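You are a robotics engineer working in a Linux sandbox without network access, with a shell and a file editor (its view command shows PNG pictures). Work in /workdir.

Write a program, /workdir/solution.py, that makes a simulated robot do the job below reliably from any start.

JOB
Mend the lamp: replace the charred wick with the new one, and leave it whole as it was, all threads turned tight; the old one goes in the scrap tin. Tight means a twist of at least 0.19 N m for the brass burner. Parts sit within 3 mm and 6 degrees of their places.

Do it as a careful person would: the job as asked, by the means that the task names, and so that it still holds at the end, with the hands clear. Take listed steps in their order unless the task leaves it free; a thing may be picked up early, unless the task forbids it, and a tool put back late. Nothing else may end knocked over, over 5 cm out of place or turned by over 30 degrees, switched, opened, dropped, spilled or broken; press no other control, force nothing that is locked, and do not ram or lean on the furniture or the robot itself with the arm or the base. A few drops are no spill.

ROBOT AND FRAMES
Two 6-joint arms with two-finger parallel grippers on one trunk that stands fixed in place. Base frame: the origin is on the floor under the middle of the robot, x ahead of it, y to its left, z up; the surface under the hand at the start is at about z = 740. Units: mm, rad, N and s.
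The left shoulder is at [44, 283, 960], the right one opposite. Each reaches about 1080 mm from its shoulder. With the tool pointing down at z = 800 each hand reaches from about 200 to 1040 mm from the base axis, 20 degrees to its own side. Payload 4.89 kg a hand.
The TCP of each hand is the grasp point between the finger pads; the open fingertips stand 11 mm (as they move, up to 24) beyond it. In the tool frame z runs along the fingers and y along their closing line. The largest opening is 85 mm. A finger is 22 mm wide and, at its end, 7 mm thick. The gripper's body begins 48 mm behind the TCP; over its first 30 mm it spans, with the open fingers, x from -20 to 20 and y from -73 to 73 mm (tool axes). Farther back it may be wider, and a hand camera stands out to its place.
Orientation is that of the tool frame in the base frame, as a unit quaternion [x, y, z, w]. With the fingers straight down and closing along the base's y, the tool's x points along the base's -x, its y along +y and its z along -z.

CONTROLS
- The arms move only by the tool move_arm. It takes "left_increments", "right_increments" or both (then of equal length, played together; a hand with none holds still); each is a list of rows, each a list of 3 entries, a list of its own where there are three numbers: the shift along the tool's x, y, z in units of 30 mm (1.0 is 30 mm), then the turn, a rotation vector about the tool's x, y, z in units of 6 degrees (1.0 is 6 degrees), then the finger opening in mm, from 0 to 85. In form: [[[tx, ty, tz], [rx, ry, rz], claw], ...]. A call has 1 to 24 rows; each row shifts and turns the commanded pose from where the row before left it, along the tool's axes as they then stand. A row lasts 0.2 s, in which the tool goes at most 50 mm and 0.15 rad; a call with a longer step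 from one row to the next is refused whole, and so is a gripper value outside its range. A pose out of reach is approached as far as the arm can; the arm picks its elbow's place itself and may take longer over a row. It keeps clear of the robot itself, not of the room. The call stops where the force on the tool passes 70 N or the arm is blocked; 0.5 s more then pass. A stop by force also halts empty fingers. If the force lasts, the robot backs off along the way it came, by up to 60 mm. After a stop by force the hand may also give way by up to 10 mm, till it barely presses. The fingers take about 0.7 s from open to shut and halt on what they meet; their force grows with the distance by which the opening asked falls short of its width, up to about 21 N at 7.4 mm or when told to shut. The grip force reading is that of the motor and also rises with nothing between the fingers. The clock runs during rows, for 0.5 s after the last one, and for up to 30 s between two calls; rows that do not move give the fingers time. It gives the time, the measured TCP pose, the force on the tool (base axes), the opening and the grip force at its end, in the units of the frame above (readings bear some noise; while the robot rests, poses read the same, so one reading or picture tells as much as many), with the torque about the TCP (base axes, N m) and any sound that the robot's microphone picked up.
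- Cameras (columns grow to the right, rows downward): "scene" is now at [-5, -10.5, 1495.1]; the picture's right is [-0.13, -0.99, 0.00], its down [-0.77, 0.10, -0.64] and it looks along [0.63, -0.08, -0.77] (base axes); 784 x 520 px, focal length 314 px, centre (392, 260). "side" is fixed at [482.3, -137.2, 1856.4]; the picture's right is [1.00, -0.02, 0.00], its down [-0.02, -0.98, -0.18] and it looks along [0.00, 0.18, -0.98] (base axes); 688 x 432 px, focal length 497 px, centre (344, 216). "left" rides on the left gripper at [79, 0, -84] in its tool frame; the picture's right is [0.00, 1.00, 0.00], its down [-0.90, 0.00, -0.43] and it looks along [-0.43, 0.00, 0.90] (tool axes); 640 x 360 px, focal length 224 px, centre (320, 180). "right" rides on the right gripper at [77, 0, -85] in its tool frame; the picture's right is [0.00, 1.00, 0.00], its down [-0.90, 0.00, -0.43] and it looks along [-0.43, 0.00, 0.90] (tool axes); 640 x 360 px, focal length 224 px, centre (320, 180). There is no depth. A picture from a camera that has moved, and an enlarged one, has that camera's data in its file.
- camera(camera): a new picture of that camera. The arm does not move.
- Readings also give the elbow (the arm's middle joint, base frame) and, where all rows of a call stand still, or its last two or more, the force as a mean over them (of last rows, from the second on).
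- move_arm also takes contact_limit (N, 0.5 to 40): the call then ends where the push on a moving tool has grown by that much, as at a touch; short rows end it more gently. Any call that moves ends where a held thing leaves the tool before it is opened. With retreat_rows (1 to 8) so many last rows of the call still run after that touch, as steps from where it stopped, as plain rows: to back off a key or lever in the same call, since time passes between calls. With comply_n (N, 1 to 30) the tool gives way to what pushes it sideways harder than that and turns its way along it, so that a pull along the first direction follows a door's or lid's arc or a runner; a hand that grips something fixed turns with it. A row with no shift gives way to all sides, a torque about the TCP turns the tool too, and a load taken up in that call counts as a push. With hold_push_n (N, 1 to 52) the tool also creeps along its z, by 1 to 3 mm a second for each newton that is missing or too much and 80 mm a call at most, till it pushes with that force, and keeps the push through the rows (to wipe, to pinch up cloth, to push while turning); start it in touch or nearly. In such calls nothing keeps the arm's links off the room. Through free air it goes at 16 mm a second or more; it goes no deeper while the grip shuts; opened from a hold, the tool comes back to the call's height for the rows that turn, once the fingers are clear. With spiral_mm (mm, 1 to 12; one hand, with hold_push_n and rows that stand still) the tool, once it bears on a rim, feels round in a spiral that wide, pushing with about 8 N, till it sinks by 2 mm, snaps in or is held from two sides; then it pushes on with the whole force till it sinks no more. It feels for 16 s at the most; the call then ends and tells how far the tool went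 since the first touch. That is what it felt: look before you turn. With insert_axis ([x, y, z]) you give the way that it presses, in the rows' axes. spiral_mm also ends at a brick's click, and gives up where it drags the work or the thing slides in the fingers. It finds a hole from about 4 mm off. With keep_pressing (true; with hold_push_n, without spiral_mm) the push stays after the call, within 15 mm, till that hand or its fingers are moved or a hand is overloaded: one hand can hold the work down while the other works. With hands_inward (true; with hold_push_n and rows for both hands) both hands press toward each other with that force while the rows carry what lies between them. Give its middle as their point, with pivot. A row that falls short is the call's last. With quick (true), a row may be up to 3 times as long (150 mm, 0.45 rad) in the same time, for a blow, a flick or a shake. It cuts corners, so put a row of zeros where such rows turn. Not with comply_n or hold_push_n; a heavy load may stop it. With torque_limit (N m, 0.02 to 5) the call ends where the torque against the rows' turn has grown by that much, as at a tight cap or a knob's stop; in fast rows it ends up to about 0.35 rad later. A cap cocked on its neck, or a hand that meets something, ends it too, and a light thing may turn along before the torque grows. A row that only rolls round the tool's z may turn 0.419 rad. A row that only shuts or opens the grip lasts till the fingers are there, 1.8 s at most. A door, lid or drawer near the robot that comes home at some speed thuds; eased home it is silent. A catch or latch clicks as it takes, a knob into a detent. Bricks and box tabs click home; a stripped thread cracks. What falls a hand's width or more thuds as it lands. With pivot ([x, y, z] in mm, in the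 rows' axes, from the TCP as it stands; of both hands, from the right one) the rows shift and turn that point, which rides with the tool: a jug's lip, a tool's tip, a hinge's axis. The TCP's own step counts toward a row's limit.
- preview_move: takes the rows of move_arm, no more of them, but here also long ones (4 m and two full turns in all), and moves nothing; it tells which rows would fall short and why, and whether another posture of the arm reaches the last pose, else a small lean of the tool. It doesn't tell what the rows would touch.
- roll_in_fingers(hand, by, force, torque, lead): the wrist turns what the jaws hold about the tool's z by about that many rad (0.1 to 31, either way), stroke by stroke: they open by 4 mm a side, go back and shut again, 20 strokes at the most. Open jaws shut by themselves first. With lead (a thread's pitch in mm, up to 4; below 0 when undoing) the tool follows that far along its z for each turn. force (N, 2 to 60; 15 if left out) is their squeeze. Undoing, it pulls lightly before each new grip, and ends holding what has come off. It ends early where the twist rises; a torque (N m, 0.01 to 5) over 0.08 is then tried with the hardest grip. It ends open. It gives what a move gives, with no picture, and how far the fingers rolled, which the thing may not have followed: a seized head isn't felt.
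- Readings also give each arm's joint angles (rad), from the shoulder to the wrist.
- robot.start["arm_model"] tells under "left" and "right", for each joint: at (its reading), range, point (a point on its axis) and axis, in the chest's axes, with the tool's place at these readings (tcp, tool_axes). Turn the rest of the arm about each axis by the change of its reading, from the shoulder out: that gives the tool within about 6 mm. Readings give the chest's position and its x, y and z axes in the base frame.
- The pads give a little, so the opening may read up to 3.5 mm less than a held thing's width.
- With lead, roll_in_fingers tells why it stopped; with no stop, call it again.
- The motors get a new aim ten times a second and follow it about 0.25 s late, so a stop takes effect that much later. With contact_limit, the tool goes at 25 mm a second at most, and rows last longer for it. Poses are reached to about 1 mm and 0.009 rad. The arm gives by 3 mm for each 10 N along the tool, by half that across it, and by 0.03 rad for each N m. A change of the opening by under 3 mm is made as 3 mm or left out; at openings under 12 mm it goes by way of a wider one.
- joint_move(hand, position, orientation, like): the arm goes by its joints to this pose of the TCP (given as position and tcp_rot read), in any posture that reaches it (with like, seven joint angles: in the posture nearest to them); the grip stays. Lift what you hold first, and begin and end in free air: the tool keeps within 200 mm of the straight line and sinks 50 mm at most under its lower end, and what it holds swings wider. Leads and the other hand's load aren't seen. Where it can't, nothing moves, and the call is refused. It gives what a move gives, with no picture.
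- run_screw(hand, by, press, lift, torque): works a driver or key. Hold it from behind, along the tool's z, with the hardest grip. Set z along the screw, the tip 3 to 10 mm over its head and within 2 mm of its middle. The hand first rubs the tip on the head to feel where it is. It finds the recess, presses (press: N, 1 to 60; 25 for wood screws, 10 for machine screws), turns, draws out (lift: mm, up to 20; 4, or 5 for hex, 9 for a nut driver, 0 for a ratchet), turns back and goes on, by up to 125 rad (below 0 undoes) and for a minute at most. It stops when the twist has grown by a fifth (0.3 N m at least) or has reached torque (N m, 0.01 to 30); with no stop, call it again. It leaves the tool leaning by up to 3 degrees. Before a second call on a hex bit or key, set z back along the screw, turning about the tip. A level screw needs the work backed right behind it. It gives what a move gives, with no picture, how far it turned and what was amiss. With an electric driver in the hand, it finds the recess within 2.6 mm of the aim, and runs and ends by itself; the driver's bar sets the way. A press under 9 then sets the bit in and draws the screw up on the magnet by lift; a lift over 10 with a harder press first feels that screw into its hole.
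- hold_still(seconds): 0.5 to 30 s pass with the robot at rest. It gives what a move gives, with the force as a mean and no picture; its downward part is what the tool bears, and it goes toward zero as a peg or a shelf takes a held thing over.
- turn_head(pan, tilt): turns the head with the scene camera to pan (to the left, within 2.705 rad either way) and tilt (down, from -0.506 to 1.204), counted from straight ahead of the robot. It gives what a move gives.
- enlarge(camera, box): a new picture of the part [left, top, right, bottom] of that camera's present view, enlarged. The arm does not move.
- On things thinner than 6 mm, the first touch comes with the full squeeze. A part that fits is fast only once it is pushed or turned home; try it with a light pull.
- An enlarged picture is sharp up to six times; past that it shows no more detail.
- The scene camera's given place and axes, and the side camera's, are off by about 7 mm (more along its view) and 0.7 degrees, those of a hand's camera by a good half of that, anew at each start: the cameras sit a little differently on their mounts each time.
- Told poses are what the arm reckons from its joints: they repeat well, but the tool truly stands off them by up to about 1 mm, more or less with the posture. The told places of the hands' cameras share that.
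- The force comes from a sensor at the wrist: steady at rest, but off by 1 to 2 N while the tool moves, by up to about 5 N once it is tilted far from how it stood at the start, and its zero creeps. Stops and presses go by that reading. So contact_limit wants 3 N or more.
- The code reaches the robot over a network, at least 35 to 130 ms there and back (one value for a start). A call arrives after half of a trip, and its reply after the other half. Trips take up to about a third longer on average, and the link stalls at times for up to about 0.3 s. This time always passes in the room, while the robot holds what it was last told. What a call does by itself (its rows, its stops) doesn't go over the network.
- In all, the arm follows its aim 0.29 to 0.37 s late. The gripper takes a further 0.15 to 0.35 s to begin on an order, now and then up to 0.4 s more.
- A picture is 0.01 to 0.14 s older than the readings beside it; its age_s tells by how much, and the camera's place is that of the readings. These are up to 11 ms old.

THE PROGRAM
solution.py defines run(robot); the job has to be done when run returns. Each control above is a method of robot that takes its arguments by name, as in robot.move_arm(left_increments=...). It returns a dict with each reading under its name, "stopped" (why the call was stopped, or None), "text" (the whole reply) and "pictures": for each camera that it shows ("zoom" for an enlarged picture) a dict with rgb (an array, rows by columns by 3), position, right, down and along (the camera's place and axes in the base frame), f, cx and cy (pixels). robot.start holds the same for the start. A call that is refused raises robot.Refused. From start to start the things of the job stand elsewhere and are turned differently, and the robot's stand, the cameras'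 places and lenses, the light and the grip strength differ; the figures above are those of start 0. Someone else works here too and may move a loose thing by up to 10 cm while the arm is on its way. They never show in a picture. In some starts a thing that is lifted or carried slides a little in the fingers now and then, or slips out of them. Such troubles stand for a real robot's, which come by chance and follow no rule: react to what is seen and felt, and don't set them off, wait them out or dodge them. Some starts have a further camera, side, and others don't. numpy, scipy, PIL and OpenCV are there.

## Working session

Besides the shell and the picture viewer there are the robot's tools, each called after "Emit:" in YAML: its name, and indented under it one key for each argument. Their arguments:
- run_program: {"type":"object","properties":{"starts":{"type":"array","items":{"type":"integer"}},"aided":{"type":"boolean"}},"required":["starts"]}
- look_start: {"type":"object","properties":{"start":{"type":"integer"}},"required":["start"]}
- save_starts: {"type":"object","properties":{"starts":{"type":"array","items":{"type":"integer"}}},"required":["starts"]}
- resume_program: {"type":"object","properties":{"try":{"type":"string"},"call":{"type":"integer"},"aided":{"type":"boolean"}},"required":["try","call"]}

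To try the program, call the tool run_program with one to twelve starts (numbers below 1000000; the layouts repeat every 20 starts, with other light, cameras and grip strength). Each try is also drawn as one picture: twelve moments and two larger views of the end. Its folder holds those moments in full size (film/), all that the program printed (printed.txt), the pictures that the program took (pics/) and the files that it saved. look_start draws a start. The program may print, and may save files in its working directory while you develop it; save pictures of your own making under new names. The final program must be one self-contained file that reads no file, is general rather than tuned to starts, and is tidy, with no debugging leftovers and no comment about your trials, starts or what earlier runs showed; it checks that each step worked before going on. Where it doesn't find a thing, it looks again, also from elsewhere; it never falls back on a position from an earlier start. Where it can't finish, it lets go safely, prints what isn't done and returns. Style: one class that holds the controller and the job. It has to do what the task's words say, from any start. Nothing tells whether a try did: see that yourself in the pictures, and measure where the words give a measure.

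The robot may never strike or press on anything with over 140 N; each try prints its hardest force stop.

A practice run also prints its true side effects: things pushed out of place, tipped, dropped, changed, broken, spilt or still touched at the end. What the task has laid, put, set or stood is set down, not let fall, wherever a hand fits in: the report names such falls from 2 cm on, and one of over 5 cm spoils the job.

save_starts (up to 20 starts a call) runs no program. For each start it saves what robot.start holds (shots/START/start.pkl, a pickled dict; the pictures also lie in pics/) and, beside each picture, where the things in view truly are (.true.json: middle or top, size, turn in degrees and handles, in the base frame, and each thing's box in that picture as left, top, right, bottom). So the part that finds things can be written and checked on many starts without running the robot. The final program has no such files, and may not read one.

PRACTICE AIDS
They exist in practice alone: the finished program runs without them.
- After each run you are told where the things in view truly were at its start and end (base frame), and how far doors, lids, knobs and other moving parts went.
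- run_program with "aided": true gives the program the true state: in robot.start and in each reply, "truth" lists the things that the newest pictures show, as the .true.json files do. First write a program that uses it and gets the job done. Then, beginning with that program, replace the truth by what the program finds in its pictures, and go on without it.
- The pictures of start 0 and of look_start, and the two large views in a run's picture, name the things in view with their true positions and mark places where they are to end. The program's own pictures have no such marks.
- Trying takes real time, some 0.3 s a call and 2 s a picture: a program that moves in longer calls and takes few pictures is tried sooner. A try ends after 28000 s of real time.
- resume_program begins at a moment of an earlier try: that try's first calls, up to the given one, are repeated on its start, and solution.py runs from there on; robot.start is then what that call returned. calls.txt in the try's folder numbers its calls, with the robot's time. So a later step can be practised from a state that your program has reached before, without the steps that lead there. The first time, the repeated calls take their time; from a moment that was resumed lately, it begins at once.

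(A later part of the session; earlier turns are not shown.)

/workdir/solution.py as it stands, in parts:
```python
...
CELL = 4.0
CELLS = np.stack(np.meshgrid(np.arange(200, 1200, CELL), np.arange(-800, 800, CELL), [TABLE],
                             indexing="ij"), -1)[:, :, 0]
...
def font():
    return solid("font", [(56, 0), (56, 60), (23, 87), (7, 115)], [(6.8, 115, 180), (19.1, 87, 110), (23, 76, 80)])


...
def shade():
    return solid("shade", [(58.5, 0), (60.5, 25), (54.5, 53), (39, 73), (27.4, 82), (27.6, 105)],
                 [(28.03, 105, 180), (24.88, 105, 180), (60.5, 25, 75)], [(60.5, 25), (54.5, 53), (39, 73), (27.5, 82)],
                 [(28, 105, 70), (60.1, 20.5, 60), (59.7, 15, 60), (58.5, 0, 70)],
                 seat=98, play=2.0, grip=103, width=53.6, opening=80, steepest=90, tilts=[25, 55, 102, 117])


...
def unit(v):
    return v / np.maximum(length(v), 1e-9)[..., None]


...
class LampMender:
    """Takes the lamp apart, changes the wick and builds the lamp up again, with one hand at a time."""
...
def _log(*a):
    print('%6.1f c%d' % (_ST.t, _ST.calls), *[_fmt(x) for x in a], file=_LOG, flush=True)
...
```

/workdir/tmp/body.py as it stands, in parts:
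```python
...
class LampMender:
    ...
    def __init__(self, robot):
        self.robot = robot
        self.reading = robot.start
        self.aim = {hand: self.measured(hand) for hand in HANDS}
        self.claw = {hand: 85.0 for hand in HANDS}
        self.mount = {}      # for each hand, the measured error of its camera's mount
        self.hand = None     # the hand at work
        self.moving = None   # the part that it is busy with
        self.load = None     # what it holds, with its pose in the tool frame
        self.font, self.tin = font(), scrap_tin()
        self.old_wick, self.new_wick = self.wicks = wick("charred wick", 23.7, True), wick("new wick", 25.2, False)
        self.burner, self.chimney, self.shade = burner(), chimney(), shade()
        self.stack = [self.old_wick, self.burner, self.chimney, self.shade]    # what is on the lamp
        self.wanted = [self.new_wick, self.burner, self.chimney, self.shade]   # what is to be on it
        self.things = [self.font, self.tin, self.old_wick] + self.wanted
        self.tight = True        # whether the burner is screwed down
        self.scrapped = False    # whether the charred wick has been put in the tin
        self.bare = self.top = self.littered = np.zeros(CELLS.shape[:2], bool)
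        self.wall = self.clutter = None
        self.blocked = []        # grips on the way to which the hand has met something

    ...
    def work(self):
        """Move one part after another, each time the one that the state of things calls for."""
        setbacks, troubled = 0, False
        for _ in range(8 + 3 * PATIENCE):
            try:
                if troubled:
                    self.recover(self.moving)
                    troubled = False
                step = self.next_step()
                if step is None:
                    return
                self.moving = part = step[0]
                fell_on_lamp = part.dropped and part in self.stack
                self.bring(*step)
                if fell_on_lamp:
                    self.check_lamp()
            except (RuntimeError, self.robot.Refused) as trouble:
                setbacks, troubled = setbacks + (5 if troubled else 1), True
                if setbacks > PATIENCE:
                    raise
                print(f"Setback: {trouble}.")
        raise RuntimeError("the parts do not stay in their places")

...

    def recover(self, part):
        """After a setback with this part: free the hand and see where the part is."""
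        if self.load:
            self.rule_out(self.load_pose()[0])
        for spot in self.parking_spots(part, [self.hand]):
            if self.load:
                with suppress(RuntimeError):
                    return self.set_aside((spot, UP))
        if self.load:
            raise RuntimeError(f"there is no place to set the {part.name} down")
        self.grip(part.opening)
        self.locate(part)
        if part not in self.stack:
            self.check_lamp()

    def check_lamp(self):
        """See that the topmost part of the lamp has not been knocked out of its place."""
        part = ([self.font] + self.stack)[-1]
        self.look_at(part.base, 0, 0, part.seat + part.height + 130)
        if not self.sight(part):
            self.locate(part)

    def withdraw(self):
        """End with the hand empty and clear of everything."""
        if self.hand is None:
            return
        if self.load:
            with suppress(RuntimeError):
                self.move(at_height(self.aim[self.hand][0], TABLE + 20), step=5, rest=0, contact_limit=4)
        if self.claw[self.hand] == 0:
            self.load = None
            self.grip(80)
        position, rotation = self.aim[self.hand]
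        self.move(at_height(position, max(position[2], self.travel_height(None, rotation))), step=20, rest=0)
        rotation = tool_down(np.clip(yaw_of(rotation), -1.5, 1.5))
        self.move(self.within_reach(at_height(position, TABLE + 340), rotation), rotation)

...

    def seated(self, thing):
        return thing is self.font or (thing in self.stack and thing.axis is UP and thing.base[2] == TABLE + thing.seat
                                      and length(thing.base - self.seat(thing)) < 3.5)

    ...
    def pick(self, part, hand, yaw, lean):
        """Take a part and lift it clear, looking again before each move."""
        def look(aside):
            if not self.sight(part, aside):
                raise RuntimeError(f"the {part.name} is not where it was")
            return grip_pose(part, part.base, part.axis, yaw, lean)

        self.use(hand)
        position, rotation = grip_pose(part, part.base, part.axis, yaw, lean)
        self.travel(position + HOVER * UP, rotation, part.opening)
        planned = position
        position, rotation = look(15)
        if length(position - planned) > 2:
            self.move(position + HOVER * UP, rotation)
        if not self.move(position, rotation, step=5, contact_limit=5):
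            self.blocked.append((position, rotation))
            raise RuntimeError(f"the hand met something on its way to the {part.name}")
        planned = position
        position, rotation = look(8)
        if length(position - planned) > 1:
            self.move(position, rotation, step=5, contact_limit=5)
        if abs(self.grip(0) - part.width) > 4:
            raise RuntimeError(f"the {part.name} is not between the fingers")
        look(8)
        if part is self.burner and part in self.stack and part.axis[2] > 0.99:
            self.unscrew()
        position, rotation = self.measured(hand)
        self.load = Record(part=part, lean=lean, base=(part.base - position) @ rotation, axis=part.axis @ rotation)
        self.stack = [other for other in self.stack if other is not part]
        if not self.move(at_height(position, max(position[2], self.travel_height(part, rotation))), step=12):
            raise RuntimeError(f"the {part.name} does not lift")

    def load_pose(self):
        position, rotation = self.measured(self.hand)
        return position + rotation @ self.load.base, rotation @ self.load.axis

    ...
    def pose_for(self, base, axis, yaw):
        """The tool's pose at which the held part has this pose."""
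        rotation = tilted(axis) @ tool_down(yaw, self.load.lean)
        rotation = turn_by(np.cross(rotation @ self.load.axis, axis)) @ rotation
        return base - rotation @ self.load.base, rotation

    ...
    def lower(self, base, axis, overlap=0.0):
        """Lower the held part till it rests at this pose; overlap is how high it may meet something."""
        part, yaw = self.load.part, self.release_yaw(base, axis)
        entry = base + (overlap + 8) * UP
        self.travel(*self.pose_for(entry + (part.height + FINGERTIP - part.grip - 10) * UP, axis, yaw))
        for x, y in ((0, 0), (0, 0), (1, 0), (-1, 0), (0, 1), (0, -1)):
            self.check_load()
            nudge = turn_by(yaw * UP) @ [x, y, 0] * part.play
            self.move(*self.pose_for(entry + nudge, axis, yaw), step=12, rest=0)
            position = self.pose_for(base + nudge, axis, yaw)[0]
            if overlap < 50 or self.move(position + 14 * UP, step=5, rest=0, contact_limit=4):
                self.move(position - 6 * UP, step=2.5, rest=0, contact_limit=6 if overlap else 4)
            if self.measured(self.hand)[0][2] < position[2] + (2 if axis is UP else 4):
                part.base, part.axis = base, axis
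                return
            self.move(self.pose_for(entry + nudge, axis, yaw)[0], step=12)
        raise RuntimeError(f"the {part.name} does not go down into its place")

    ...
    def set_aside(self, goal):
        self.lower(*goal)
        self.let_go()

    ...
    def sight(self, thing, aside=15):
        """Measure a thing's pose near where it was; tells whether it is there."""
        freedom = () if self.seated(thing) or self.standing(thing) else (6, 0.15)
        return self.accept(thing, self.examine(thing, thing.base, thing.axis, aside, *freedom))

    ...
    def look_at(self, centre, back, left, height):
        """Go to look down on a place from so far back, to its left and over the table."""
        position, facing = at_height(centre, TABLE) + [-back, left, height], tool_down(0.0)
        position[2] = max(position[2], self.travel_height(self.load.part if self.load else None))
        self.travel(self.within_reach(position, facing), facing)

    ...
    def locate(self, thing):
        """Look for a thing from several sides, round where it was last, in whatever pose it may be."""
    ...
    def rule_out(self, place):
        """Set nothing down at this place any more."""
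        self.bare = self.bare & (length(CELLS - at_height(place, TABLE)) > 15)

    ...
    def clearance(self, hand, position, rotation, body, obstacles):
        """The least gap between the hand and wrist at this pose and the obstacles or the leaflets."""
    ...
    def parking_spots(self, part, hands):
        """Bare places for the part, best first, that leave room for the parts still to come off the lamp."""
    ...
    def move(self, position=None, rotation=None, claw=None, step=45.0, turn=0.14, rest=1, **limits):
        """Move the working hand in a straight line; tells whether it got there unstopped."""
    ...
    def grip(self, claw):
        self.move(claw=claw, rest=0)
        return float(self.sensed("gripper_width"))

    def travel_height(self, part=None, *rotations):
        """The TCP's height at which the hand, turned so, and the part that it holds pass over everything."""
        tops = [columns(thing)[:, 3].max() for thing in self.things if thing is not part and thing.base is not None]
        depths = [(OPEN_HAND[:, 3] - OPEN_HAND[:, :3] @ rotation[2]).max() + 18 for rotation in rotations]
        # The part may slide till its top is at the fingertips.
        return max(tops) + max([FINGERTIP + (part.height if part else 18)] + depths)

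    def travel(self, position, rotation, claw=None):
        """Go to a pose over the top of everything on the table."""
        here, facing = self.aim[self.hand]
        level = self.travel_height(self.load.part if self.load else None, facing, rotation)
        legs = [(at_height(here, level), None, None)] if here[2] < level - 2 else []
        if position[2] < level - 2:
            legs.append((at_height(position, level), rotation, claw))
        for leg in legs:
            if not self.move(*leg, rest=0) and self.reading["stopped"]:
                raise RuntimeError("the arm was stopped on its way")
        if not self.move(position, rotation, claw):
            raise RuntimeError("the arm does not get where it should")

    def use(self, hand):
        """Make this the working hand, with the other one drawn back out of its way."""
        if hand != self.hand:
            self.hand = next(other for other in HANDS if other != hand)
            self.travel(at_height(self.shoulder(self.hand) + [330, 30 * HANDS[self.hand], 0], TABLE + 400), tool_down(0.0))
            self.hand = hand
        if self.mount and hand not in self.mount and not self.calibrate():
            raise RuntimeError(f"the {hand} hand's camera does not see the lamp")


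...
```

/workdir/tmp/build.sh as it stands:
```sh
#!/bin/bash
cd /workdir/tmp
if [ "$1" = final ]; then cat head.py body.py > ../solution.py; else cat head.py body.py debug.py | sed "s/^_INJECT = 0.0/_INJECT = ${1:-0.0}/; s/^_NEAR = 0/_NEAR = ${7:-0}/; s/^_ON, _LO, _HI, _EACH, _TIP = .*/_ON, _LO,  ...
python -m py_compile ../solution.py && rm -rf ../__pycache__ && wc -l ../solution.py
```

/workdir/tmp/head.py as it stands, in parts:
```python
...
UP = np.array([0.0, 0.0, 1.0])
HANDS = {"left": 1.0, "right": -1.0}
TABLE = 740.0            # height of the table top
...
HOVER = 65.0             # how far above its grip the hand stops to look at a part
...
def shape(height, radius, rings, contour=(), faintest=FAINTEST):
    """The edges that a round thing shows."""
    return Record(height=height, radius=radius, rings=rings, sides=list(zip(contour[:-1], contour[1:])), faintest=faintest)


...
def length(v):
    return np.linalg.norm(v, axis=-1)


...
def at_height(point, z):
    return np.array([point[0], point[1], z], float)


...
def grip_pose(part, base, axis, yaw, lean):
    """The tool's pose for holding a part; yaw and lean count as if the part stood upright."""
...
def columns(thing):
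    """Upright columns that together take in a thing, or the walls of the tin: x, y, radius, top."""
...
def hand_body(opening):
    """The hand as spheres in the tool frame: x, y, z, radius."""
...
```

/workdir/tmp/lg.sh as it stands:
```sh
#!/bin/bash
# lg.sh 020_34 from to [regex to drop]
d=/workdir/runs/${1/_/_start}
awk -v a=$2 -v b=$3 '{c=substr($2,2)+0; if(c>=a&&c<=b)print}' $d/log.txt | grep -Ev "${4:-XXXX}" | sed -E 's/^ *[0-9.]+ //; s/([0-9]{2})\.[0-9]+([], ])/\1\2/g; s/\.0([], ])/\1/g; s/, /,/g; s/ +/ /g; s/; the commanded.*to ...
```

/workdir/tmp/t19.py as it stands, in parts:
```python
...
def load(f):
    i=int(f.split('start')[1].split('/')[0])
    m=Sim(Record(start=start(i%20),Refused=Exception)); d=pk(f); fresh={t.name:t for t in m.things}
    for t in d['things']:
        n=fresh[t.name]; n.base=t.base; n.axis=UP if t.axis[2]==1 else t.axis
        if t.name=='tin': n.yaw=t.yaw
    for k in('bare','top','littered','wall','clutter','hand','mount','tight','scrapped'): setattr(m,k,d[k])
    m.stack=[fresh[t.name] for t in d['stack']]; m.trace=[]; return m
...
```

```bash
cd /workdir/tmp && cp head.py head_027.py && cp body.py body_027.py && cat ed.py && cat > e1.py <<'EOF'
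from ed import *
s = open('body.py').read()
def rep(a, b):
    global s
    assert s.count(a) == 1, (s.count(a), a)
    s = s.replace(a, b)
rep('''                if fell_on_lamp:
                    self.check_lamp()
''', '''                if fell_on_lamp:
                    self.check(self.topmost())
''')
a = s.index('    def recover(self, part):'); b = s.index('    def withdraw(self):')
s = s[:a] + '''    def recover(self, part):
        """After a setback with this part: free the hand and see where things are."""
        if self.load:
            self.rule_out(self.load_pose()[0])
            self.check_table(part)
            for spot in self.parking_spots(part, [self.hand]):
                if self.load:
                    with suppress(RuntimeError):
                        return self.set_aside((spot, UP))
        if self.load:
            raise RuntimeError(f"there is no place to set the {part.name} down")
        self.grip(part.opening)
        self.locate(part)
        if part not in self.stack:
            self.check(self.topmost())
        self.check_table(part)

    def check(self, thing):
        """See that a thing is still where it was, or else find it."""
        self.look_at(thing.base, 0, 160 * HANDS[self.hand] if self.load else 0, columns(thing)[:, 3].max() - TABLE + 130)
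        if not self.sight(thing):
            self.locate(thing)

    def check_table(self, part):
        """Check the loose things other than this part, since they may have been moved into the way."""
        for thing in [self.tin] + self.wanted:
            if thing is not part and thing not in self.stack:
                with suppress(RuntimeError):
                    self.check(thing)

''' + s[b:]
rep('''    def seated(self, thing):''', '''    def topmost(self):
        return self.stack[-1] if self.stack else self.font

    def seated(self, thing):''')
rep('''        self.travel(position + HOVER * UP, rotation, part.opening)
        planned = position
        position, rotation = look(15)
        if length(position - planned) > 2:
            self.move(position + HOVER * UP, rotation)
        if not self.move(position, rotation, step=5, contact_limit=5):
            self.blocked.append((position, rotation))
            raise RuntimeError(f"the hand met something on its way to the {part.name}")
        planned = position
''', '''        self.blocked.append((position, rotation))
        self.travel(position + HOVER * UP, rotation, part.opening)
        planned = position
        position, rotation = look(15)
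        if length(position - planned) > 2:
            self.glide(position + HOVER * UP, rotation, contact_limit=8)
        if not self.glide(position, rotation, step=5, contact_limit=5):
            raise RuntimeError(f"the hand does not get to the {part.name}")
        self.blocked.pop()
        planned = position
''')
rep('''            self.move(*self.pose_for(entry + nudge, axis, yaw), step=12, rest=0)
''', '''            self.glide(*self.pose_for(entry + nudge, axis, yaw), step=5, rest=0, contact_limit=8)
''')
a = s.index('    def travel(self, position'); b = s.index('    def use(self, hand):')
s = s[:a] + '''    def glide(self, position, rotation=None, claw=None, **manner):
        """Move through what should be free air; tells whether the hand got there."""
        arrived = self.move(position, rotation, claw, **manner)
        if self.reading["stopped"]:
            raise RuntimeError("the hand met something on its way")
        return arrived

    def travel(self, position, rotation, claw=None):
        """Go to a pose over the top of everything on the table, and down from there by feel."""
        here, facing = self.aim[self.hand]
        level = self.travel_height(self.load.part if self.load else None, facing, rotation)
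        caution = {}
        if here[2] < level - 2:
            self.glide(at_height(here, level), rest=0)
        if position[2] < level - 2:
            self.glide(at_height(position, level), rotation, claw, rest=0)
            caution = {"step": 12, "contact_limit": 8}
        if not any(self.glide(position, rotation, claw, **caution) for _ in range(2)):
            raise RuntimeError("the arm does not get where it should")

''' + s[b:]
rep("self.blocked = []        # grips on the way to which the hand has met something", "self.blocked = []        # grips that the hand has set out for and not got to")
open('body.py', 'w').write(s)
EOF
python e1.py && awk 'length>120{print FILENAME":"FNR": "length}' head.py body.py
```

```text
import re
def sub(f,a,b,n=1):
    s=open(f).read()
    assert s.count(a)>=1,('missing',a[:60])
    assert n==0 or s.count(a)==n,('count',s.count(a),a[:60])
    open(f,'w').write(s.replace(a,b))
def func(f,name,new):
    """replace a function or method (up to the next def / section at the same indent)"""
    s=open(f).read()
    m=re.search(r'^( *)def '+name+r'\(',s,re.M); ind=m[1]
    e=re.search(r'\n\n+(?='+ind+r'(def |# ---|class )|\S)' if ind else r'\n\n\n',s[m.start():])
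    end=m.start()+e.start() if e else len(s)
    if new.strip(): s=s[:m.start()]+new.strip('\n')+s[end:]
    else: s=s[:m.start()]+s[m.start()+e.end():]
    open(f,'w').write(s)
head.py:54: 123
head.py:161: 122
head.py:335: 124
body.py:144: 121
body.py:338: 121
body.py:372: 124
body.py:682: 122
body.py:813: 123
```

```bash
cd /workdir/tmp && cat > fake.py <<'EOF'


# ---- development: wrong beliefs, as if a parked thing had been moved
_spots, _letgo = LampMender.parking_spots, LampMender.let_go
_F = Record(mode=None, true=None, done=False, rng=None)
def _ps(self, part, hands):
    spots = _spots(self, part, hands)
    if _F.mode is None:
        _F.rng = self.robot.rng; _F.mode = ['chimney', 'burner', 'wick', 'wick2'][int(_F.rng.integers(4))]; _log('   FAKE mode', _F.mode)
    victim = {'wick': self.shade, 'wick2': self.chimney}.get(_F.mode)
    if part is victim and not _F.done:
        for a in _F.rng.permutation(24):
            p = self.new_wick.base + (part.radius + 26) * np.array([np.cos(a * np.pi / 12), np.sin(a * np.pi / 12), 0])
            edge = cv2.distanceTransform(np.uint8(self.top), cv2.DIST_L2, 5) * CELL
            k = np.unravel_index(length(CELLS - p).argmin(), edge.shape)
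            if edge[k] > part.radius + 15 and length(p - self.font.base) > 150 and length(p - self.tin.base) > 160 and abs(np.sin(a * np.pi / 12 - self.wall.yaw)) > 0.7 and (part is self.shade or length(p - self.shade.base) > 120):
                return [p] + spots
    if part.name == _F.mode and _F.true is not None and not _F.done and not self.load:
        d = unit(_F.true - self.shade.base)
        return [_F.true + d * _F.rng.uniform(20, part.radius + 50)] + spots
    return spots
def _lg(self):
    part = self.load.part
    _letgo(self)
    if _F.true is None and part is (self.chimney if _F.mode == 'wick2' else self.shade):
        _F.true = part.base.copy()
        if _F.mode.startswith('wick'):
            d = unit(part.base - self.new_wick.base); _F.done = True
        else:
            along = np.cross(UP, self.wall.normal); d = along * np.sign((part.base - self.font.base) @ along)
        part.base = part.base + 100 * d
        _log('   FAKE', part.name, _F.true, '->', part.base)
_lower = LampMender.lower
def _lw(self, *a):
    if self.load.part.name == _F.mode: _F.done = True
    return _lower(self, *a)
LampMender.parking_spots, LampMender.let_go, LampMender.lower = _ps, _lg, _lw
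EOF
./build.sh 0.0 && cat fake.py >> ../solution.py && python -m py_compile ../solution.py; rm -rf ../__pycache__; cat brief.py
```

```text
1494 ../solution.py
import sys,glob,re,pickle,numpy as np
for d in sorted(glob.glob('/workdir/runs/%s_*'%sys.argv[1]),key=lambda s:int(s.split('start')[1])):
    out=[]; last=''
    for l in open(d+'/log.txt'):
        l=l.strip(); m=re.search(r'fit (.*?) p(\d+) \[10, 1., 0.2\] q ([-\d.]+) c \[.*?\] d (\[.*?\]) tilt ([\d.]+)',l)
        if m:
            if np.linalg.norm(eval(m[4]))>3 and float(m[3])>0.42: out.append('%s slide %s p%s q%s %s %s'%(l.split()[1],m[1],m[2],m[3],m[4],m[5]))
        elif 'INJECT' in l: last='inj'
        elif 'RAISE' in l and 'slipped' in l:
            if last!='inj': out.append(l.split()[1]+' REAL SLIP')
            last=''
        elif any(k in l for k in('MOVED','RAISE','FOUND','SHORT','Error')) or ('STOP' in l and 'touch' not in l and 'torque grew' not in l and 'left the tool' not in l):
            out.append(re.sub(r'\.\d(?=[,\]])','',re.sub(r'\s+',' ',l)).split(' ',1)[1][:140])
    print('==',d.split('/')[-1],[x for x in open(d+'/printed.txt').read().strip().split('\n') if not x.startswith('Setback')][0][:110])
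    for o in out[:int(sys.argv[2]) if len(sys.argv)>2 else 8]: print('   ',o)
```

Emit:
run_program:
  starts: [20,21,23,24,25,28,29,30]
  aided: true

```text
start 20: the program ran to its end; ended at 451 s after 243 calls; force stops 0; side effects: none; picture: runs/028_start20/film.png
truly, at the start (base frame, mm): oil lamp font middle [538.0, -63.0, 797.0], turned -9.0 degrees; wick middle [459.0, 134.0, 755.0], turned -170.0 degrees; glass chimney middle [538.0, -63.0, 896.0], turned -9.0 degrees; milk glass shade middle [538.0, -63.0, 890.0], turned -9.0 degrees; brass burner middle [538.0, -63.0, 842.0], turned -9.0 degrees; scrap tin top [676.0, -242.0, 744.0], turned -119.0 degrees; scrap tin middle [676.0, -242.0, 751.0], turned -119.0 degrees; tree leaflet middle [876.0, -219.0, 873.0], turned 90.0 degrees; scrolled arm middle [633.0, -557.0, 781.0], turned 0.0 degrees; lamp leaflet middle [874.0, 209.0, 873.0], turned -90.0 degrees
truly, at the end (base frame, mm): oil lamp font middle [540.0, -67.0, 797.0], turned -8.0 degrees; wick middle [540.0, -67.0, 842.0], turned 110.0 degrees; glass chimney middle [540.0, -67.0, 896.0], turned -10.0 degrees; milk glass shade middle [542.0, -67.0, 891.0], turned -9.0 degrees; brass burner middle [540.0, -67.0, 843.0], turned 74.0 degrees; charred wick middle [675.0, -242.0, 759.0], turned -6.0 degrees; scrap tin top [676.0, -242.0, 744.0], turned -119.0 degrees; scrap tin middle [676.0, -242.0, 751.0], turned -119.0 degrees
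Setback: the hand met something on its way.
The lamp is mended.
real 689 s, cpu 36 s, robot 451 s, pics 77, calls 243

start 21: the program ran to its end; ended at 490 s after 281 calls; force stops 0; side effects: none; picture: runs/028_start21/film.png
truly, at the start (base frame, mm): oil lamp font middle [754.0, 270.0, 797.0], turned -81.0 degrees; wick middle [866.0, 409.0, 755.0], turned 35.0 degrees; glass chimney middle [754.0, 270.0, 896.0], turned -81.0 degrees; milk glass shade middle [754.0, 270.0, 890.0], turned -81.0 degrees; brass burner middle [754.0, 270.0, 842.0], turned -81.0 degrees; scrap tin top [727.0, 39.0, 744.0], turned 169.0 degrees
truly, at the end (base frame, mm): oil lamp font middle [754.0, 270.0, 797.0], turned -81.0 degrees; wick middle [753.0, 270.0, 842.0], turned -40.0 degrees; glass chimney middle [754.0, 270.0, 896.0], turned -67.0 degrees; milk glass shade middle [755.0, 271.0, 891.0], turned -81.0 degrees; brass burner middle [754.0, 270.0, 843.0], turned 13.0 degrees; charred wick middle [725.0, 38.0, 759.0], turned -35.0 degrees; scrap tin top [727.0, 39.0, 744.0], turned 169.0 degrees; lamp leaflet middle [1024.0, 359.0, 873.0], turned -90.0 degrees; scrap tin middle [727.0, 39.0, 751.0], turned 169.0 degrees
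Setback: the hand met something on its way.
Setback: the burner is not where it was.
Setback: the chimney slipped out of the fingers.
The lamp is mended.
real 698 s, cpu 55 s, robot 490 s, pics 95, calls 281

start 23: the program ran to its end; ended at 441 s after 259 calls; force stops 0; side effects: none; picture: runs/028_start23/film.png
truly, at the start (base frame, mm): oil lamp font middle [659.0, 200.0, 797.0], turned -103.0 degrees; wick middle [619.0, 341.0, 755.0], turned -64.0 degrees; glass chimney middle [659.0, 200.0, 896.0], turned -103.0 degrees; milk glass shade middle [659.0, 200.0, 890.0], turned -103.0 degrees; brass burner middle [659.0, 200.0, 842.0], turned -103.0 degrees; scrap tin top [630.0, -193.0, 744.0], turned -77.0 degrees; scrap tin middle [630.0, -193.0, 751.0], turned -77.0 degrees
truly, at the end (base frame, mm): oil lamp font middle [659.0, 200.0, 797.0], turned -103.0 degrees; wick middle [658.0, 200.0, 842.0], turned -168.0 degrees; glass chimney middle [659.0, 201.0, 896.0], turned -103.0 degrees; milk glass shade middle [660.0, 200.0, 891.0], turned -103.0 degrees; brass burner middle [659.0, 200.0, 843.0], turned -10.0 degrees; charred wick middle [630.0, -193.0, 759.0], turned -111.0 degrees; scrap tin top [630.0, -193.0, 744.0], turned -77.0 degrees; lamp leaflet middle [974.0, 309.0, 873.0], turned -90.0 degrees; brass stem middle [595.0, -430.0, 762.0], turned -90.0 degrees; ruby bead middle [595.0, -497.0, 754.0], turned -90.0 degrees
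Setback: the hand met something on its way.
Setback: the hand met something on its way.
The lamp is mended.
real 693 s, cpu 37 s, robot 441 s, pics 84, calls 259

start 24: the program ran to its end; ended at 519 s after 294 calls; force stops 0; side effects: none; picture: runs/028_start24/film.png
truly, at the start (base frame, mm): oil lamp font middle [804.0, 82.0, 797.0], turned -45.0 degrees; wick middle [601.0, -14.0, 755.0], turned -121.0 degrees; glass chimney middle [804.0, 82.0, 896.0], turned -45.0 degrees; milk glass shade middle [804.0, 82.0, 890.0], turned -45.0 degrees; brass burner middle [804.0, 82.0, 842.0], turned -45.0 degrees; scrap tin top [729.0, -89.0, 744.0], turned 13.0 degrees; brass stem middle [645.0, -530.0, 762.0], turned -90.0 degrees; scrap tin middle [729.0, -89.0, 751.0], turned 13.0 degrees; scrolled arm middle [783.0, -557.0, 781.0], turned 0.0 degrees; ruby bead middle [645.0, -597.0, 754.0], turned -90.0 degrees; scrolled arm middle [783.0, -599.0, 781.0], turned 0.0 degrees
truly, at the end (base frame, mm): oil lamp font middle [804.0, 82.0, 797.0], turned -45.0 degrees; wick middle [804.0, 83.0, 842.0], turned -113.0 degrees; glass chimney middle [803.0, 82.0, 896.0], turned -45.0 degrees; milk glass shade middle [804.0, 81.0, 891.0], turned -45.0 degrees; brass burner middle [804.0, 82.0, 843.0], turned 80.0 degrees; charred wick middle [728.0, -90.0, 759.0], turned -45.0 degrees; scrap tin top [729.0, -89.0, 744.0], turned 13.0 degrees; lamp leaflet middle [1024.0, 209.0, 873.0], turned -90.0 degrees; scrap tin middle [729.0, -89.0, 751.0], turned 13.0 degrees
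Setback: the hand met something on its way.
Setback: the new wick is not where it was.
Setback: the burner slipped out of the fingers.
The lamp is mended.
real 807 s, cpu 52 s, robot 519 s, pics 97, calls 294

start 25: the program ran to its end; ended at 440 s after 243 calls; force stops 0; side effects: none; picture: runs/028_start25/film.png
truly, at the start (base frame, mm): oil lamp font middle [655.0, 243.0, 797.0], turned -135.0 degrees; wick middle [739.0, 355.0, 755.0], turned -106.0 degrees; glass chimney middle [655.0, 243.0, 896.0], turned -135.0 degrees; milk glass shade middle [655.0, 243.0, 890.0], turned -135.0 degrees; brass burner middle [655.0, 243.0, 842.0], turned -135.0 degrees; scrap tin top [703.0, -97.0, 744.0], turned -108.0 degrees; scrap tin middle [703.0, -97.0, 751.0], turned -108.0 degrees
truly, at the end (base frame, mm): oil lamp font middle [654.0, 241.0, 797.0], turned -133.0 degrees; wick middle [655.0, 241.0, 842.0], turned -106.0 degrees; glass chimney middle [654.0, 242.0, 896.0], turned -106.0 degrees; milk glass shade middle [655.0, 241.0, 891.0], turned -135.0 degrees; brass burner middle [654.0, 241.0, 843.0], turned -40.0 degrees; charred wick middle [702.0, -97.0, 759.0], turned -134.0 degrees; scrap tin top [703.0, -97.0, 744.0], turned -108.0 degrees; lamp leaflet middle [958.0, 311.0, 873.0], turned -90.0 degrees; brass stem middle [595.0, -430.0, 762.0], turned -90.0 degrees; ruby bead middle [595.0, -497.0, 754.0], turned -90.0 degrees
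Setback: the shade is not where it was.
The lamp is mended.
real 652 s, cpu 34 s, robot 440 s, pics 74, calls 243

start 28: the program ran to its end; ended at 414 s after 229 calls; force stops 0; side effects: none; picture: runs/028_start28/film.png
truly, at the start (base frame, mm): oil lamp font middle [617.0, 83.0, 797.0], turned -78.0 degrees; wick middle [671.0, 252.0, 755.0], turned -3.0 degrees; glass chimney middle [617.0, 83.0, 896.0], turned -78.0 degrees; milk glass shade middle [617.0, 83.0, 890.0], turned -78.0 degrees; brass burner middle [617.0, 83.0, 842.0], turned -78.0 degrees; scrap tin top [632.0, -183.0, 744.0], turned -61.0 degrees; scrap tin middle [632.0, -183.0, 751.0], turned -61.0 degrees; lamp leaflet middle [924.0, 309.0, 873.0], turned -90.0 degrees; brass stem middle [545.0, -430.0, 762.0], turned -90.0 degrees; scrolled arm middle [683.0, -457.0, 781.0], turned 0.0 degrees
truly, at the end (base frame, mm): oil lamp font middle [616.0, 84.0, 797.0], turned -78.0 degrees; wick middle [616.0, 84.0, 842.0], turned -9.0 degrees; glass chimney middle [617.0, 84.0, 896.0], turned -75.0 degrees; milk glass shade middle [617.0, 84.0, 891.0], turned -78.0 degrees; brass burner middle [616.0, 84.0, 843.0], turned -72.0 degrees; charred wick middle [635.0, -180.0, 759.0], turned -77.0 degrees; scrap tin top [632.0, -183.0, 744.0], turned -61.0 degrees; brass stem middle [545.0, -430.0, 762.0], turned -90.0 degrees; ruby bead middle [545.0, -497.0, 754.0], turned -90.0 degrees; scrap tin middle [632.0, -183.0, 751.0], turned -61.0 degrees; brass hub middle [545.0, -585.0, 754.0], turned -90.0 degrees
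Setback: the shade is not where it was.
The lamp is mended.
real 621 s, cpu 32 s, robot 414 s, pics 70, calls 229

start 29: the program ran to its end; ended at 429 s after 242 calls; force stops 0; side effects: none; picture: runs/028_start29/film.png
truly, at the start (base frame, mm): oil lamp font middle [764.0, 244.0, 797.0], turned -69.0 degrees; wick middle [628.0, 380.0, 755.0], turned 3.0 degrees; glass chimney middle [764.0, 244.0, 896.0], turned -69.0 degrees; milk glass shade middle [764.0, 244.0, 890.0], turned -69.0 degrees; brass burner middle [764.0, 244.0, 842.0], turned -69.0 degrees; scrap tin top [686.0, -160.0, 744.0], turned -57.0 degrees; scrap tin middle [686.0, -160.0, 751.0], turned -57.0 degrees
truly, at the end (base frame, mm): oil lamp font middle [764.0, 244.0, 797.0], turned -69.0 degrees; wick middle [764.0, 244.0, 842.0], turned -87.0 degrees; glass chimney middle [764.0, 245.0, 896.0], turned -68.0 degrees; milk glass shade middle [764.0, 245.0, 891.0], turned -70.0 degrees; brass burner middle [764.0, 244.0, 843.0], turned 18.0 degrees; charred wick middle [686.0, -160.0, 759.0], turned -67.0 degrees; scrap tin top [686.0, -160.0, 744.0], turned -57.0 degrees; lamp leaflet middle [1027.0, 366.0, 873.0], turned -90.0 degrees
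Setback: the hand met something on its way.
The lamp is mended.
real 631 s, cpu 31 s, robot 429 s, pics 77, calls 242

start 30: the program ran to its end; ended at 412 s after 242 calls; force stops 0; side effects: none; picture: runs/028_start30/film.png
truly, at the start (base frame, mm): oil lamp font middle [715.0, 189.0, 797.0], turned -70.0 degrees; wick middle [689.0, 61.0, 755.0], turned -179.0 degrees; glass chimney middle [715.0, 189.0, 896.0], turned -70.0 degrees; milk glass shade middle [715.0, 189.0, 890.0], turned -70.0 degrees; brass burner middle [715.0, 189.0, 842.0], turned -70.0 degrees; scrap tin top [753.0, -177.0, 744.0], turned -81.0 degrees
truly, at the end (base frame, mm): oil lamp font middle [715.0, 189.0, 797.0], turned -70.0 degrees; wick middle [716.0, 188.0, 842.0], turned -150.0 degrees; glass chimney middle [716.0, 189.0, 896.0], turned -69.0 degrees; milk glass shade middle [716.0, 188.0, 891.0], turned -70.0 degrees; brass burner middle [715.0, 189.0, 843.0], turned 19.0 degrees; charred wick middle [751.0, -176.0, 759.0], turned -55.0 degrees; scrap tin top [753.0, -177.0, 744.0], turned -81.0 degrees; lamp leaflet middle [974.0, 259.0, 873.0], turned -90.0 degrees; brass stem middle [595.0, -480.0, 762.0], turned -90.0 degrees; ruby bead middle [595.0, -547.0, 754.0], turned -90.0 degrees
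Setback: the hand met something on its way.
The lamp is mended.
real 652 s, cpu 36 s, robot 412 s, pics 76, calls 242
```

```bash
cd /workdir/tmp && python brief.py 028 9 | cut -c1-170; grep -h FAKE ../runs/028_*/log.txt | cut -c1-100 | sed -E 's/ +/ /g' | tr '\n' ';'
```

```text
== 028_start20 The lamp is mended.
    c119 MOVED milk glass shade [482, 218, 792] -> [485, 223, 792] tilt 0 since c118
    c119 RAISE the hand met something on its way
    c126 FOUND new wick [459, 133, 755] axis [0, 0, 1] truth [459, 134, 755] 0 stack 0
    c141 FOUND shade [484, 221, 792] axis [0, 0, 1] truth [485, 223, 792] 0 stack 0
== 028_start21 The lamp is mended.
    c119 RAISE the hand met something on its way
    c126 FOUND new wick [865, 409, 755] axis [0, 0, 1] truth [866, 409, 755] 0 stack 0
    c141 FOUND shade [844, 495, 792] axis [0, 0, 1] truth [844, 495, 792] 0 stack 0
    c164 MOVED brass burner [665, 432, 764] -> [714, 409, 767] tilt 7 since c163
    c165 RAISE the burner is not where it was
    c167 MOVED brass burner [714, 409, 767] -> [717, 410, 764] tilt 0 since c166
    c172 FOUND burner [716, 410, 764] axis [0, 0, 1] truth [717, 410, 764] 0 stack 1
    c228 REAL SLIP
    c235 FOUND chimney [613, 202, 805] axis [0, 0, 1] truth [614, 202, 805] 0 stack 2
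== 028_start23 The lamp is mended.
    c117 RAISE the hand met something on its way
    c124 FOUND new wick [618, 340, 755] axis [0, 0, 1] truth [619, 341, 755] 0 stack 0
    c138 FOUND chimney [617, 397, 805] axis [0, 0, 1] truth [618, 398, 805] 0 stack 0
    c144 RAISE the hand met something on its way
    c151 FOUND new wick [617, 340, 755] axis [0, 0, 1] truth [619, 341, 755] 0 stack 0
== 028_start24 The lamp is mended.
    c35 slide shade check_load p17 q0.62 [-0.6, -0.1, -4.3] 0.19
    c115 RAISE the hand met something on its way
    c122 FOUND new wick [600, -13, 755] axis [0, 0, 1] truth [601, -14, 755] 0 stack 0
    c135 FOUND chimney [615, 38, 805] axis [0, 0, 1] truth [616, 39, 805] 0 stack 0
    c141 MOVED wick [601, -14, 755] -> [601, -89, 755] tilt 0 since c140
    c142 RAISE the new wick is not where it was
    c150 FOUND new wick [600, -88, 755] axis [0, 0, 1] truth [601, -89, 755] 0 stack 0
    c187 REAL SLIP
    c194 FOUND burner [648, 320, 764] axis [0, 0, 1] truth [649, 320, 764] 0 stack 1
== 028_start25 The lamp is mended.
    c88 slide burner check_load p28 q0.67 [0.4, -0.4, -7.0] 0.43
    c208 RAISE the shade is not where it was
    c215 FOUND shade [600, 67, 792] axis [0, 0, 1] truth [600, 69, 792] 0 stack 3
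== 028_start28 The lamp is mended.
    c52 slide chimney check_load p23 q0.77 [2.5, 1.8, -0.5] 1.0
    c194 RAISE the shade is not where it was
    c201 FOUND shade [610, 313, 792] axis [0, 0, 1] truth [610, 313, 792] 0 stack 3
== 028_start29 The lamp is mended.
    c121 RAISE the hand met something on its way
    c128 FOUND new wick [628, 379, 755] axis [0, 0, 1] truth [628, 380, 755] 0 stack 0
    c143 FOUND shade [629, 470, 792] axis [0, 0, 1] truth [629, 471, 792] 0 stack 0
== 028_start30 The lamp is mended.
    c119 RAISE the hand met something on its way
    c126 FOUND new wick [689, 60, 755] axis [0, 0, 1] truth [689, 61, 755] 0 stack 0
    c141 FOUND shade [668, -24, 792] axis [0, 0, 1] truth [668, -24, 792] 0 stack 0
 41.5 c25 FAKE mode wick; 76.4 c41 FAKE shade [482.1, 216.7, 740.0] -> [508.1, 313.3, 740.0]; 36.9 c25 FAKE mode wick; 70.1 c41 FAKE shade [844.1, 494.0, 740.0] -> [818.6, 590.7, 740.0]; 35.8 c25 FAKE mode wick2; 96.4 c57 FAKE chimney [620.0, 398.0, 740.0] -> [623.6, 497.9, 740.0]; 35.1 c25 FAKE mode wick2; 96.8 c56 FAKE chimney [615.3, 38.1, 740.0] -> [642.3, 134.4, 740.0]; 36.0 c25 FAKE mode chimney; 68.8 c41 FAKE shade [600.1, 71.9, 740.0] -> [600.1, -28.1, 740.0]; 35.9 c25 FAKE mode wick; 69.0 c41 FAKE shade [610.6, 313.2, 740.0] -> [539.7, 383.7, 740.0]; 38.0 c27 FAKE mode wick; 71.4 c43 FAKE shade [629.5, 468.0, 740.0] -> [630.8, 568.0, 740.0]; 35.4 c25 FAKE mode wick; 68.0 c41 FAKE shade [668.8, -23.3, 740.0] -> [643.8, -120.1, 740.0];
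```

```bash
cd /workdir/tmp && ./lg.sh 028_23 141 146 "XXXX"; ./lg.sh 028_23 151 165 "fit" | tail -8; echo; ./lg.sh 028_25 41 56 "fit|grip"; cat t22.py | head -40
```

```text
c143 fit new wick sight p49 [15] q 0.71 c [618,340,755] d [0.18,0.21,0] tilt 0 ERR [-0.43,-0.32,0] ttilt 0
c144 STOP row 15 (left hand): touch [618,339,780] F [-0.3,0.2,0.8] Tz 0.01 w 48.0
c144 RAISE the hand met something on its way
c144 > recover new wick
c145 < grip 48 = 48.0
c145 > locate new wick
c151 FOUND new wick [617,340,755] axis [0,0,1] truth [619,341,755] 0 stack 0
c161 > bring new wick put_on_lamp
c161 < plan new wick [[658,199,827],[0,0,1]] = ['left',1.83,0.14]
c161 > pick new wick left 1.83 0.14

c41 FAKE shade [600,71,740] -> [600,-28,740]
c41 > bring chimney set_aside
c41 < plan chimney [[600,150,740],[0,0,1]] = ['left',0,0]
c41 > pick chimney left 0 0.0
c49 > lower [600,150,740] [0,0,1]
c51 > check_load
c54 STOP row 6 (left hand): touch [598,151,853] F [0.2,0.8,1] Tz 0.03 w 36.9
c54 at [598,151,853] F [0.2,0.8,1]
c54 > let_go
from t19 import *
for f,part,hand,yaw,lean,stop in (('020_start34/state_060','chimney','left',-0.16,1.83,[734.8,-6.8,810.9]),('020_start32/state_165','new_wick','left',1.31,0.14,[700.2,244.1,781]),('020_start34/state_344','new_wick',None,0,0,[612.1,261.1,826.5])):
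    fs=glob.glob('/workdir/runs/'+f[:-2]+'*.pkl'); m=load(sorted(fs)[-1] if hand is None else '/workdir/runs/'+f+'.pkl'); p=getattr(m,part)
    if hand is None:
        l=[l for l in open('/workdir/runs/020_start34/log.txt') if '> pick' in l][-1].split(); hand,yaw,lean=l[-3],float(l[-2]),float(l[-1])
    pos,rot=grip_pose(p,p.base,p.axis,yaw,lean); body=hand_body(p.opening)
    print(f,pos.round(),yaw,lean)
    for t in m.things:
        if t is p: continue
        g=[m.clearance(hand,np.array(stop),rot,b[None],columns(t)) for b in body]
        if min(g)<25: print('   ',t.name,t.base.round(),round(min(g),1),body[np.argmin(g)].round())
    print('    new plan',m.plan(p,(m.seat(p),UP),SLIGHT_LEANS) if part=='new_wick' else '')
```

```bash
cd /workdir/tmp && sed -n 1,25p t19.py; ./lg.sh 028_23 138 141 "fit"; ls ../runs/028_start23/state_*; cat > t23.py <<'EOF'
from t19 import *
import re
d='/workdir/runs/028_start23/'
m=load(sorted(f for f in glob.glob(d+'state_1*.pkl') if int(f[-7:-4])<=142)[-1])
l=[l for l in open(d+'log.txt') if '> pick new wick' in l][1].split(); hand,yaw,lean=l[-3],float(l[-2]),float(l[-1])
p=m.new_wick
pos,rot=grip_pose(p,p.base,p.axis,yaw,lean); body=hand_body(p.opening)
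print(pos.round(),yaw,lean)
for t in m.things:
    if t is p: continue
    g=np.array([m.clearance(hand,pos+[0,0,3],rot,b[None],columns(t)) for b in body])
    if min(g)<25: print('   ',t.name,t.base.round(),[(round(g[k],1),body[k].round().tolist()) for k in np.argsort(g)[:4]], 'in tool', ((t.base+t.height*UP-pos)@rot).round())
EOF
python t23.py
```

```text
# Monte Carlo of the planner for fallen parts
from util import *
import time,copy,collections
exec(open('head.py').read()+open('body.py').read())
class Sim(LampMender):
    def pick(s,part,hand,yaw,lean):
        s.hand=hand; s.mount.setdefault(hand,np.zeros(6)); s.trace.append('%s:%s%d/%d'%(part.name[:2],hand[0],np.degrees(yaw),np.degrees(lean)))
        s.stack=[p for p in s.stack if p is not part]
    def set_aside(s,goal): s.note(s.moving,*goal); s.trace[-1]+='U' if goal[1] is UP else 'L'
    def put_in_tin(s,goal): s.set_aside(goal); s.scrapped=True
    def put_on_lamp(s,goal): s.set_aside(goal)
def load(f):
    i=int(f.split('start')[1].split('/')[0])
    m=Sim(Record(start=start(i%20),Refused=Exception)); d=pk(f); fresh={t.name:t for t in m.things}
    for t in d['things']:
        n=fresh[t.name]; n.base=t.base; n.axis=UP if t.axis[2]==1 else t.axis
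        if t.name=='tin': n.yaw=t.yaw
    for k in('bare','top','littered','wall','clutter','hand','mount','tight','scrapped'): setattr(m,k,d[k])
    m.stack=[fresh[t.name] for t in d['stack']]; m.trace=[]; return m
def trial(f,name,rng,tilt=None):
    m=load(f); part=getattr(m,name)
    goal=m.tin.base if name=='old_wick' else part.base if part not in m.stack else m.parking_spots(part,HANDS)[0]
    if part in m.stack: m.stack.remove(part)
    for _ in range(500):
        u=rng.uniform(); p=m.font.base*(1-u)+goal*u+np.r_[rng.normal(size=2)*60,0]
c138 FOUND chimney [617,397,805] axis [0,0,1] truth [618,398,805] 0 stack 0
c140 > bring new wick put_on_lamp
c140 < plan new wick [[658,199,827],[0,0,1]] = ['left',1.31,0.14]
c140 > pick new wick left 1.31 0.14
../runs/028_start23/state_025.pkl
../runs/028_start23/state_041.pkl
../runs/028_start23/state_057.pkl
../runs/028_start23/state_093.pkl
../runs/028_start23/state_114.pkl
../runs/028_start23/state_140.pkl
../runs/028_start23/state_161.pkl
../runs/028_start23/state_179.pkl
../runs/028_start23/state_219.pkl
../runs/028_start23/state_235.pkl
[618. 339. 778.] 1.31 0.14
    chimney [618. 397. 740.] [(np.float64(12.6), [0.0, 0.0, -100.0, 43.0]), (np.float64(13.2), [-6.0, 25.0, 14.0, 7.0]), (np.float64(15.2), [-6.0, 26.0, 1.0, 7.0]), (np.float64(18.2), [-6.0, 30.0, -12.0, 7.0])] in tool [-69.  15. -83.]
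```

```bash
cd /workdir/tmp && python t22.py 2>&1 | head -12; sed -n '140,146p' ../runs/028_start23/calls.txt | cut -c1-200; cat > ../solution.py <<'EOF'
import numpy as np
from scipy.spatial.transform import Rotation
def run(robot):
    r = robot.start
    R = Rotation.from_quat(r['left_tcp_rot']).as_matrix()
    d = (R.T @ [0, 0, -1.0]) / 30
    print(r['left_position'], r['left_ft_force'], r['left_ft_torque'])
    r = robot.move_arm(left_increments=[[(d * 5).tolist(), [0, 0, 0], 48]] * 11)
    for k in range(8):
        r = robot.move_arm(left_increments=[[(d * 1.5).tolist(), [0, 0, 0], 48]] + [[[0, 0, 0], [0, 0, 0], 48]] * 2)
        F, T = np.array(r['left_ft_force']), np.array(r['left_ft_torque'])
        print(r['left_position'], F, T, 'tool', (F @ R).round(1), (T @ R).round(2))
        if abs(F[2]) > 10: break
    robot.turn_head(pan=0.5, tilt=0.75)
    robot.enlarge(camera='scene', box=[300, 170, 490, 330])
EOF
```

```text
020_start34/state_060 [735.  -8. 777.] -0.16 1.83
    shade [760.  79. 740.] 0.5 [-6. 31. 12.  7.]
    new plan 
020_start32/state_165 [700. 244. 778.] 1.31 0.14
    font [751. 157. 740.] 6.3 [  6. -49. -30.   7.]
    chimney [722. 293. 740.] 7.3 [   0.    0. -100.   43.]
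    new plan ('left', np.float64(1.3089969389957472), np.float64(0.13962634015954636))
020_start34/state_344 [615. 295. 774.] -1.57 2.23
    font [624. 197. 740.] 0.1 [ -6. -25.  14.   7.]
    new plan None
140 240.7 s enlarge
141 244.0 s move_arm
142 247.6 s move_arm
143 247.7 s enlarge
144 251.6 s move_arm
145 252.4 s move_arm
146 253.7 s move_arm
```

Emit:
resume_program:
  try: "028_start23"
  call: 143

```text
start 23: the program crashed; ended at 261 s after 10 calls; force stops 0; side effects: ol chimney is still touched; picture: runs/029_start23/film.png
truly, at the start (base frame, mm): oil lamp font middle [659.0, 200.0, 797.0], turned -103.0 degrees; wick middle [619.0, 341.0, 755.0], turned -64.0 degrees; glass chimney middle [659.0, 200.0, 896.0], turned -103.0 degrees; milk glass shade middle [659.0, 200.0, 890.0], turned -103.0 degrees; brass burner middle [659.0, 200.0, 842.0], turned -103.0 degrees; scrap tin top [630.0, -193.0, 744.0], turned -77.0 degrees; scrap tin middle [630.0, -193.0, 751.0], turned -77.0 degrees
truly, at the end (base frame, mm): oil lamp font middle [659.0, 200.0, 797.0], turned -102.0 degrees; wick middle [619.0, 341.0, 755.0], turned -64.0 degrees; glass chimney middle [618.0, 397.0, 805.0], turned -103.0 degrees; milk glass shade middle [753.0, 424.0, 792.0], turned -103.0 degrees; brass burner middle [680.0, 17.0, 764.0], turned -15.0 degrees; charred wick middle [630.0, -193.0, 759.0], turned -111.0 degrees; scrap tin top [630.0, -193.0, 744.0], turned -77.0 degrees; lamp leaflet middle [974.0, 309.0, 873.0], turned -90.0 degrees; brass stem middle [595.0, -430.0, 762.0], turned -90.0 degrees; ruby bead middle [595.0, -497.0, 754.0], turned -90.0 degrees
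[618.2, 339.2, 843.5] [-0.6, 0.6, 0.2] [-0.1, -0.06, -0.02]
[618.3, 339.3, 786.9] [-0.4  0.7  0.4] [-0.13 -0.04 -0.02] tool [-0.6  0.6 -0.3] [0.07 0.11 0.01]
[618.4, 339.3, 784.7] [-0.2  0.9  0.4] [-0.14 -0.02  0.  ] tool [-0.9  0.4 -0.3] [ 0.06  0.13 -0.01]
[618.4, 339.6, 783.7] [-0.1  1.   0.3] [-0.16  0.01  0.  ] tool [-1.   0.4 -0.2] [ 0.03  0.16 -0.  ]
[618.5, 339.5, 781.6] [0.4 0.6 0.4] [-0.11  0.06  0.01] tool [-0.7 -0.2 -0.3] [-0.03  0.12 -0.01]
[618.4, 339.5, 780.5] [0.4 0.4 0.5] [-0.09  0.06  0.  ] tool [-0.6 -0.3 -0.4] [-0.03  0.1   0.  ]
[618.9, 339.4, 779.9] [0.  0.5 3.8] [0.05 0.03 0.  ] tool [-1.   0.1 -3.7] [-0.04 -0.04  0.01]
[618.9, 338.7, 779.8] [0.  0.9 6.5] [0.1  0.04 0.  ] tool [-1.8  0.2 -6.3] [-0.06 -0.09  0.01]
[618.6, 339.4, 779.3] [0.1 1.1 9. ] [ 0.16  0.05 -0.01] tool [-2.3  0.2 -8.8] [-0.09 -0.14  0.02]
Traceback (most recent call last):
  File "solution.py", line 14, in run
    robot.turn_head(pan=0.5, tilt=0.75)
    ~~~~~~~~~~~~~~~^^^^^^^^^^^^^^^^^^^^
Refused: no such method
```

```bash
cd /workdir/tmp && ls ../runs/029_start23/film ../runs/029_start23; cat > ../solution.py <<'EOF'
import numpy as np, cv2
from scipy.spatial.transform import Rotation
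def run(robot):
    r = robot.start
    def shot(name, cam, pt, half):
        p = robot.camera(camera=cam)['pictures'][cam]
        A = np.column_stack([p[k] for k in ('right', 'down', 'along')]); l = (pt - np.array(p['position'])) @ A
        u = np.array([p['cx'], p['cy']]) + p['f'] * l[:2] / l[2]; h = half * p['f'] / l[2]
        H, W = p['rgb'].shape[:2]
        box = [int(max(0, u[0] - h)), int(max(0, u[1] - h)), int(min(W, u[0] + h)), int(min(H, u[1] + h))]
        z = robot.enlarge(camera=cam, box=box)['pictures']['zoom']
        im = z['rgb'][:, :, ::-1].copy(); A = np.column_stack([z[k] for k in ('right', 'down', 'along')])
        R = Rotation.from_quat(r['left_tcp_rot']).as_matrix(); P = np.array(r['left_position'])
        for rad, zz, c in ((52, -84, (0, 0, 255)), (43, -100, (0, 255, 0)), (45, -150, (0, 255, 0)), (52, -150, (0, 0, 255))):
            for a in np.arange(0, 6.28, 0.2):
                l = (P + R @ [rad * np.cos(a), rad * np.sin(a), zz] - np.array(z['position'])) @ A
                cv2.circle(im, (int(z['cx'] + z['f'] * l[0] / l[2]), int(z['cy'] + z['f'] * l[1] / l[2])), 2, c, -1)
        cv2.imwrite(name, im)
    r = robot.joint_move(hand='left', position=[520, 150, 1150], orientation=Rotation.from_matrix(Rotation.from_rotvec([0, 0, 1.57]).as_matrix() @ np.diag([-1., 1, -1])).as_quat().tolist())
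    shot('a.png', 'scene', np.array(r['left_position']) + [0, 0, 90], 150)
    r = robot.joint_move(hand='left', position=[560, 100, 1100], orientation=Rotation.from_matrix(Rotation.from_rotvec([0, -0.7, 0]).as_matrix() @ Rotation.from_rotvec([0, 0, 1.57]).as_matrix() @ np.diag([-1., 1, -1])).as_quat().tolist())
    shot('b.png', 'scene', np.array(r['left_position']) + [-50, 0, 70], 150)
    r = robot.joint_move(hand='left', position=[480, 100, 1150], orientation=Rotation.from_matrix(Rotation.from_rotvec([0, 0.5, 0]).as_matrix() @ Rotation.from_rotvec([0, 0, 1.57]).as_matrix() @ np.diag([-1., 1, -1])).as_quat().tolist())
    shot('c.png', 'scene', np.array(r['left_position']) + [40, 0, 80], 150)
EOF
```

```text
../runs/029_start23:
calls.txt
film
film.png
pics
printed.txt
solution.py

../runs/029_start23/film:
00_0s.png
01_19s.png
02_31s.png
03_51s.png
04_73s.png
05_94s.png
06_110s.png
07_132s.png
08_163s.png
09_195s.png
10_220s.png
11_261s.png
```

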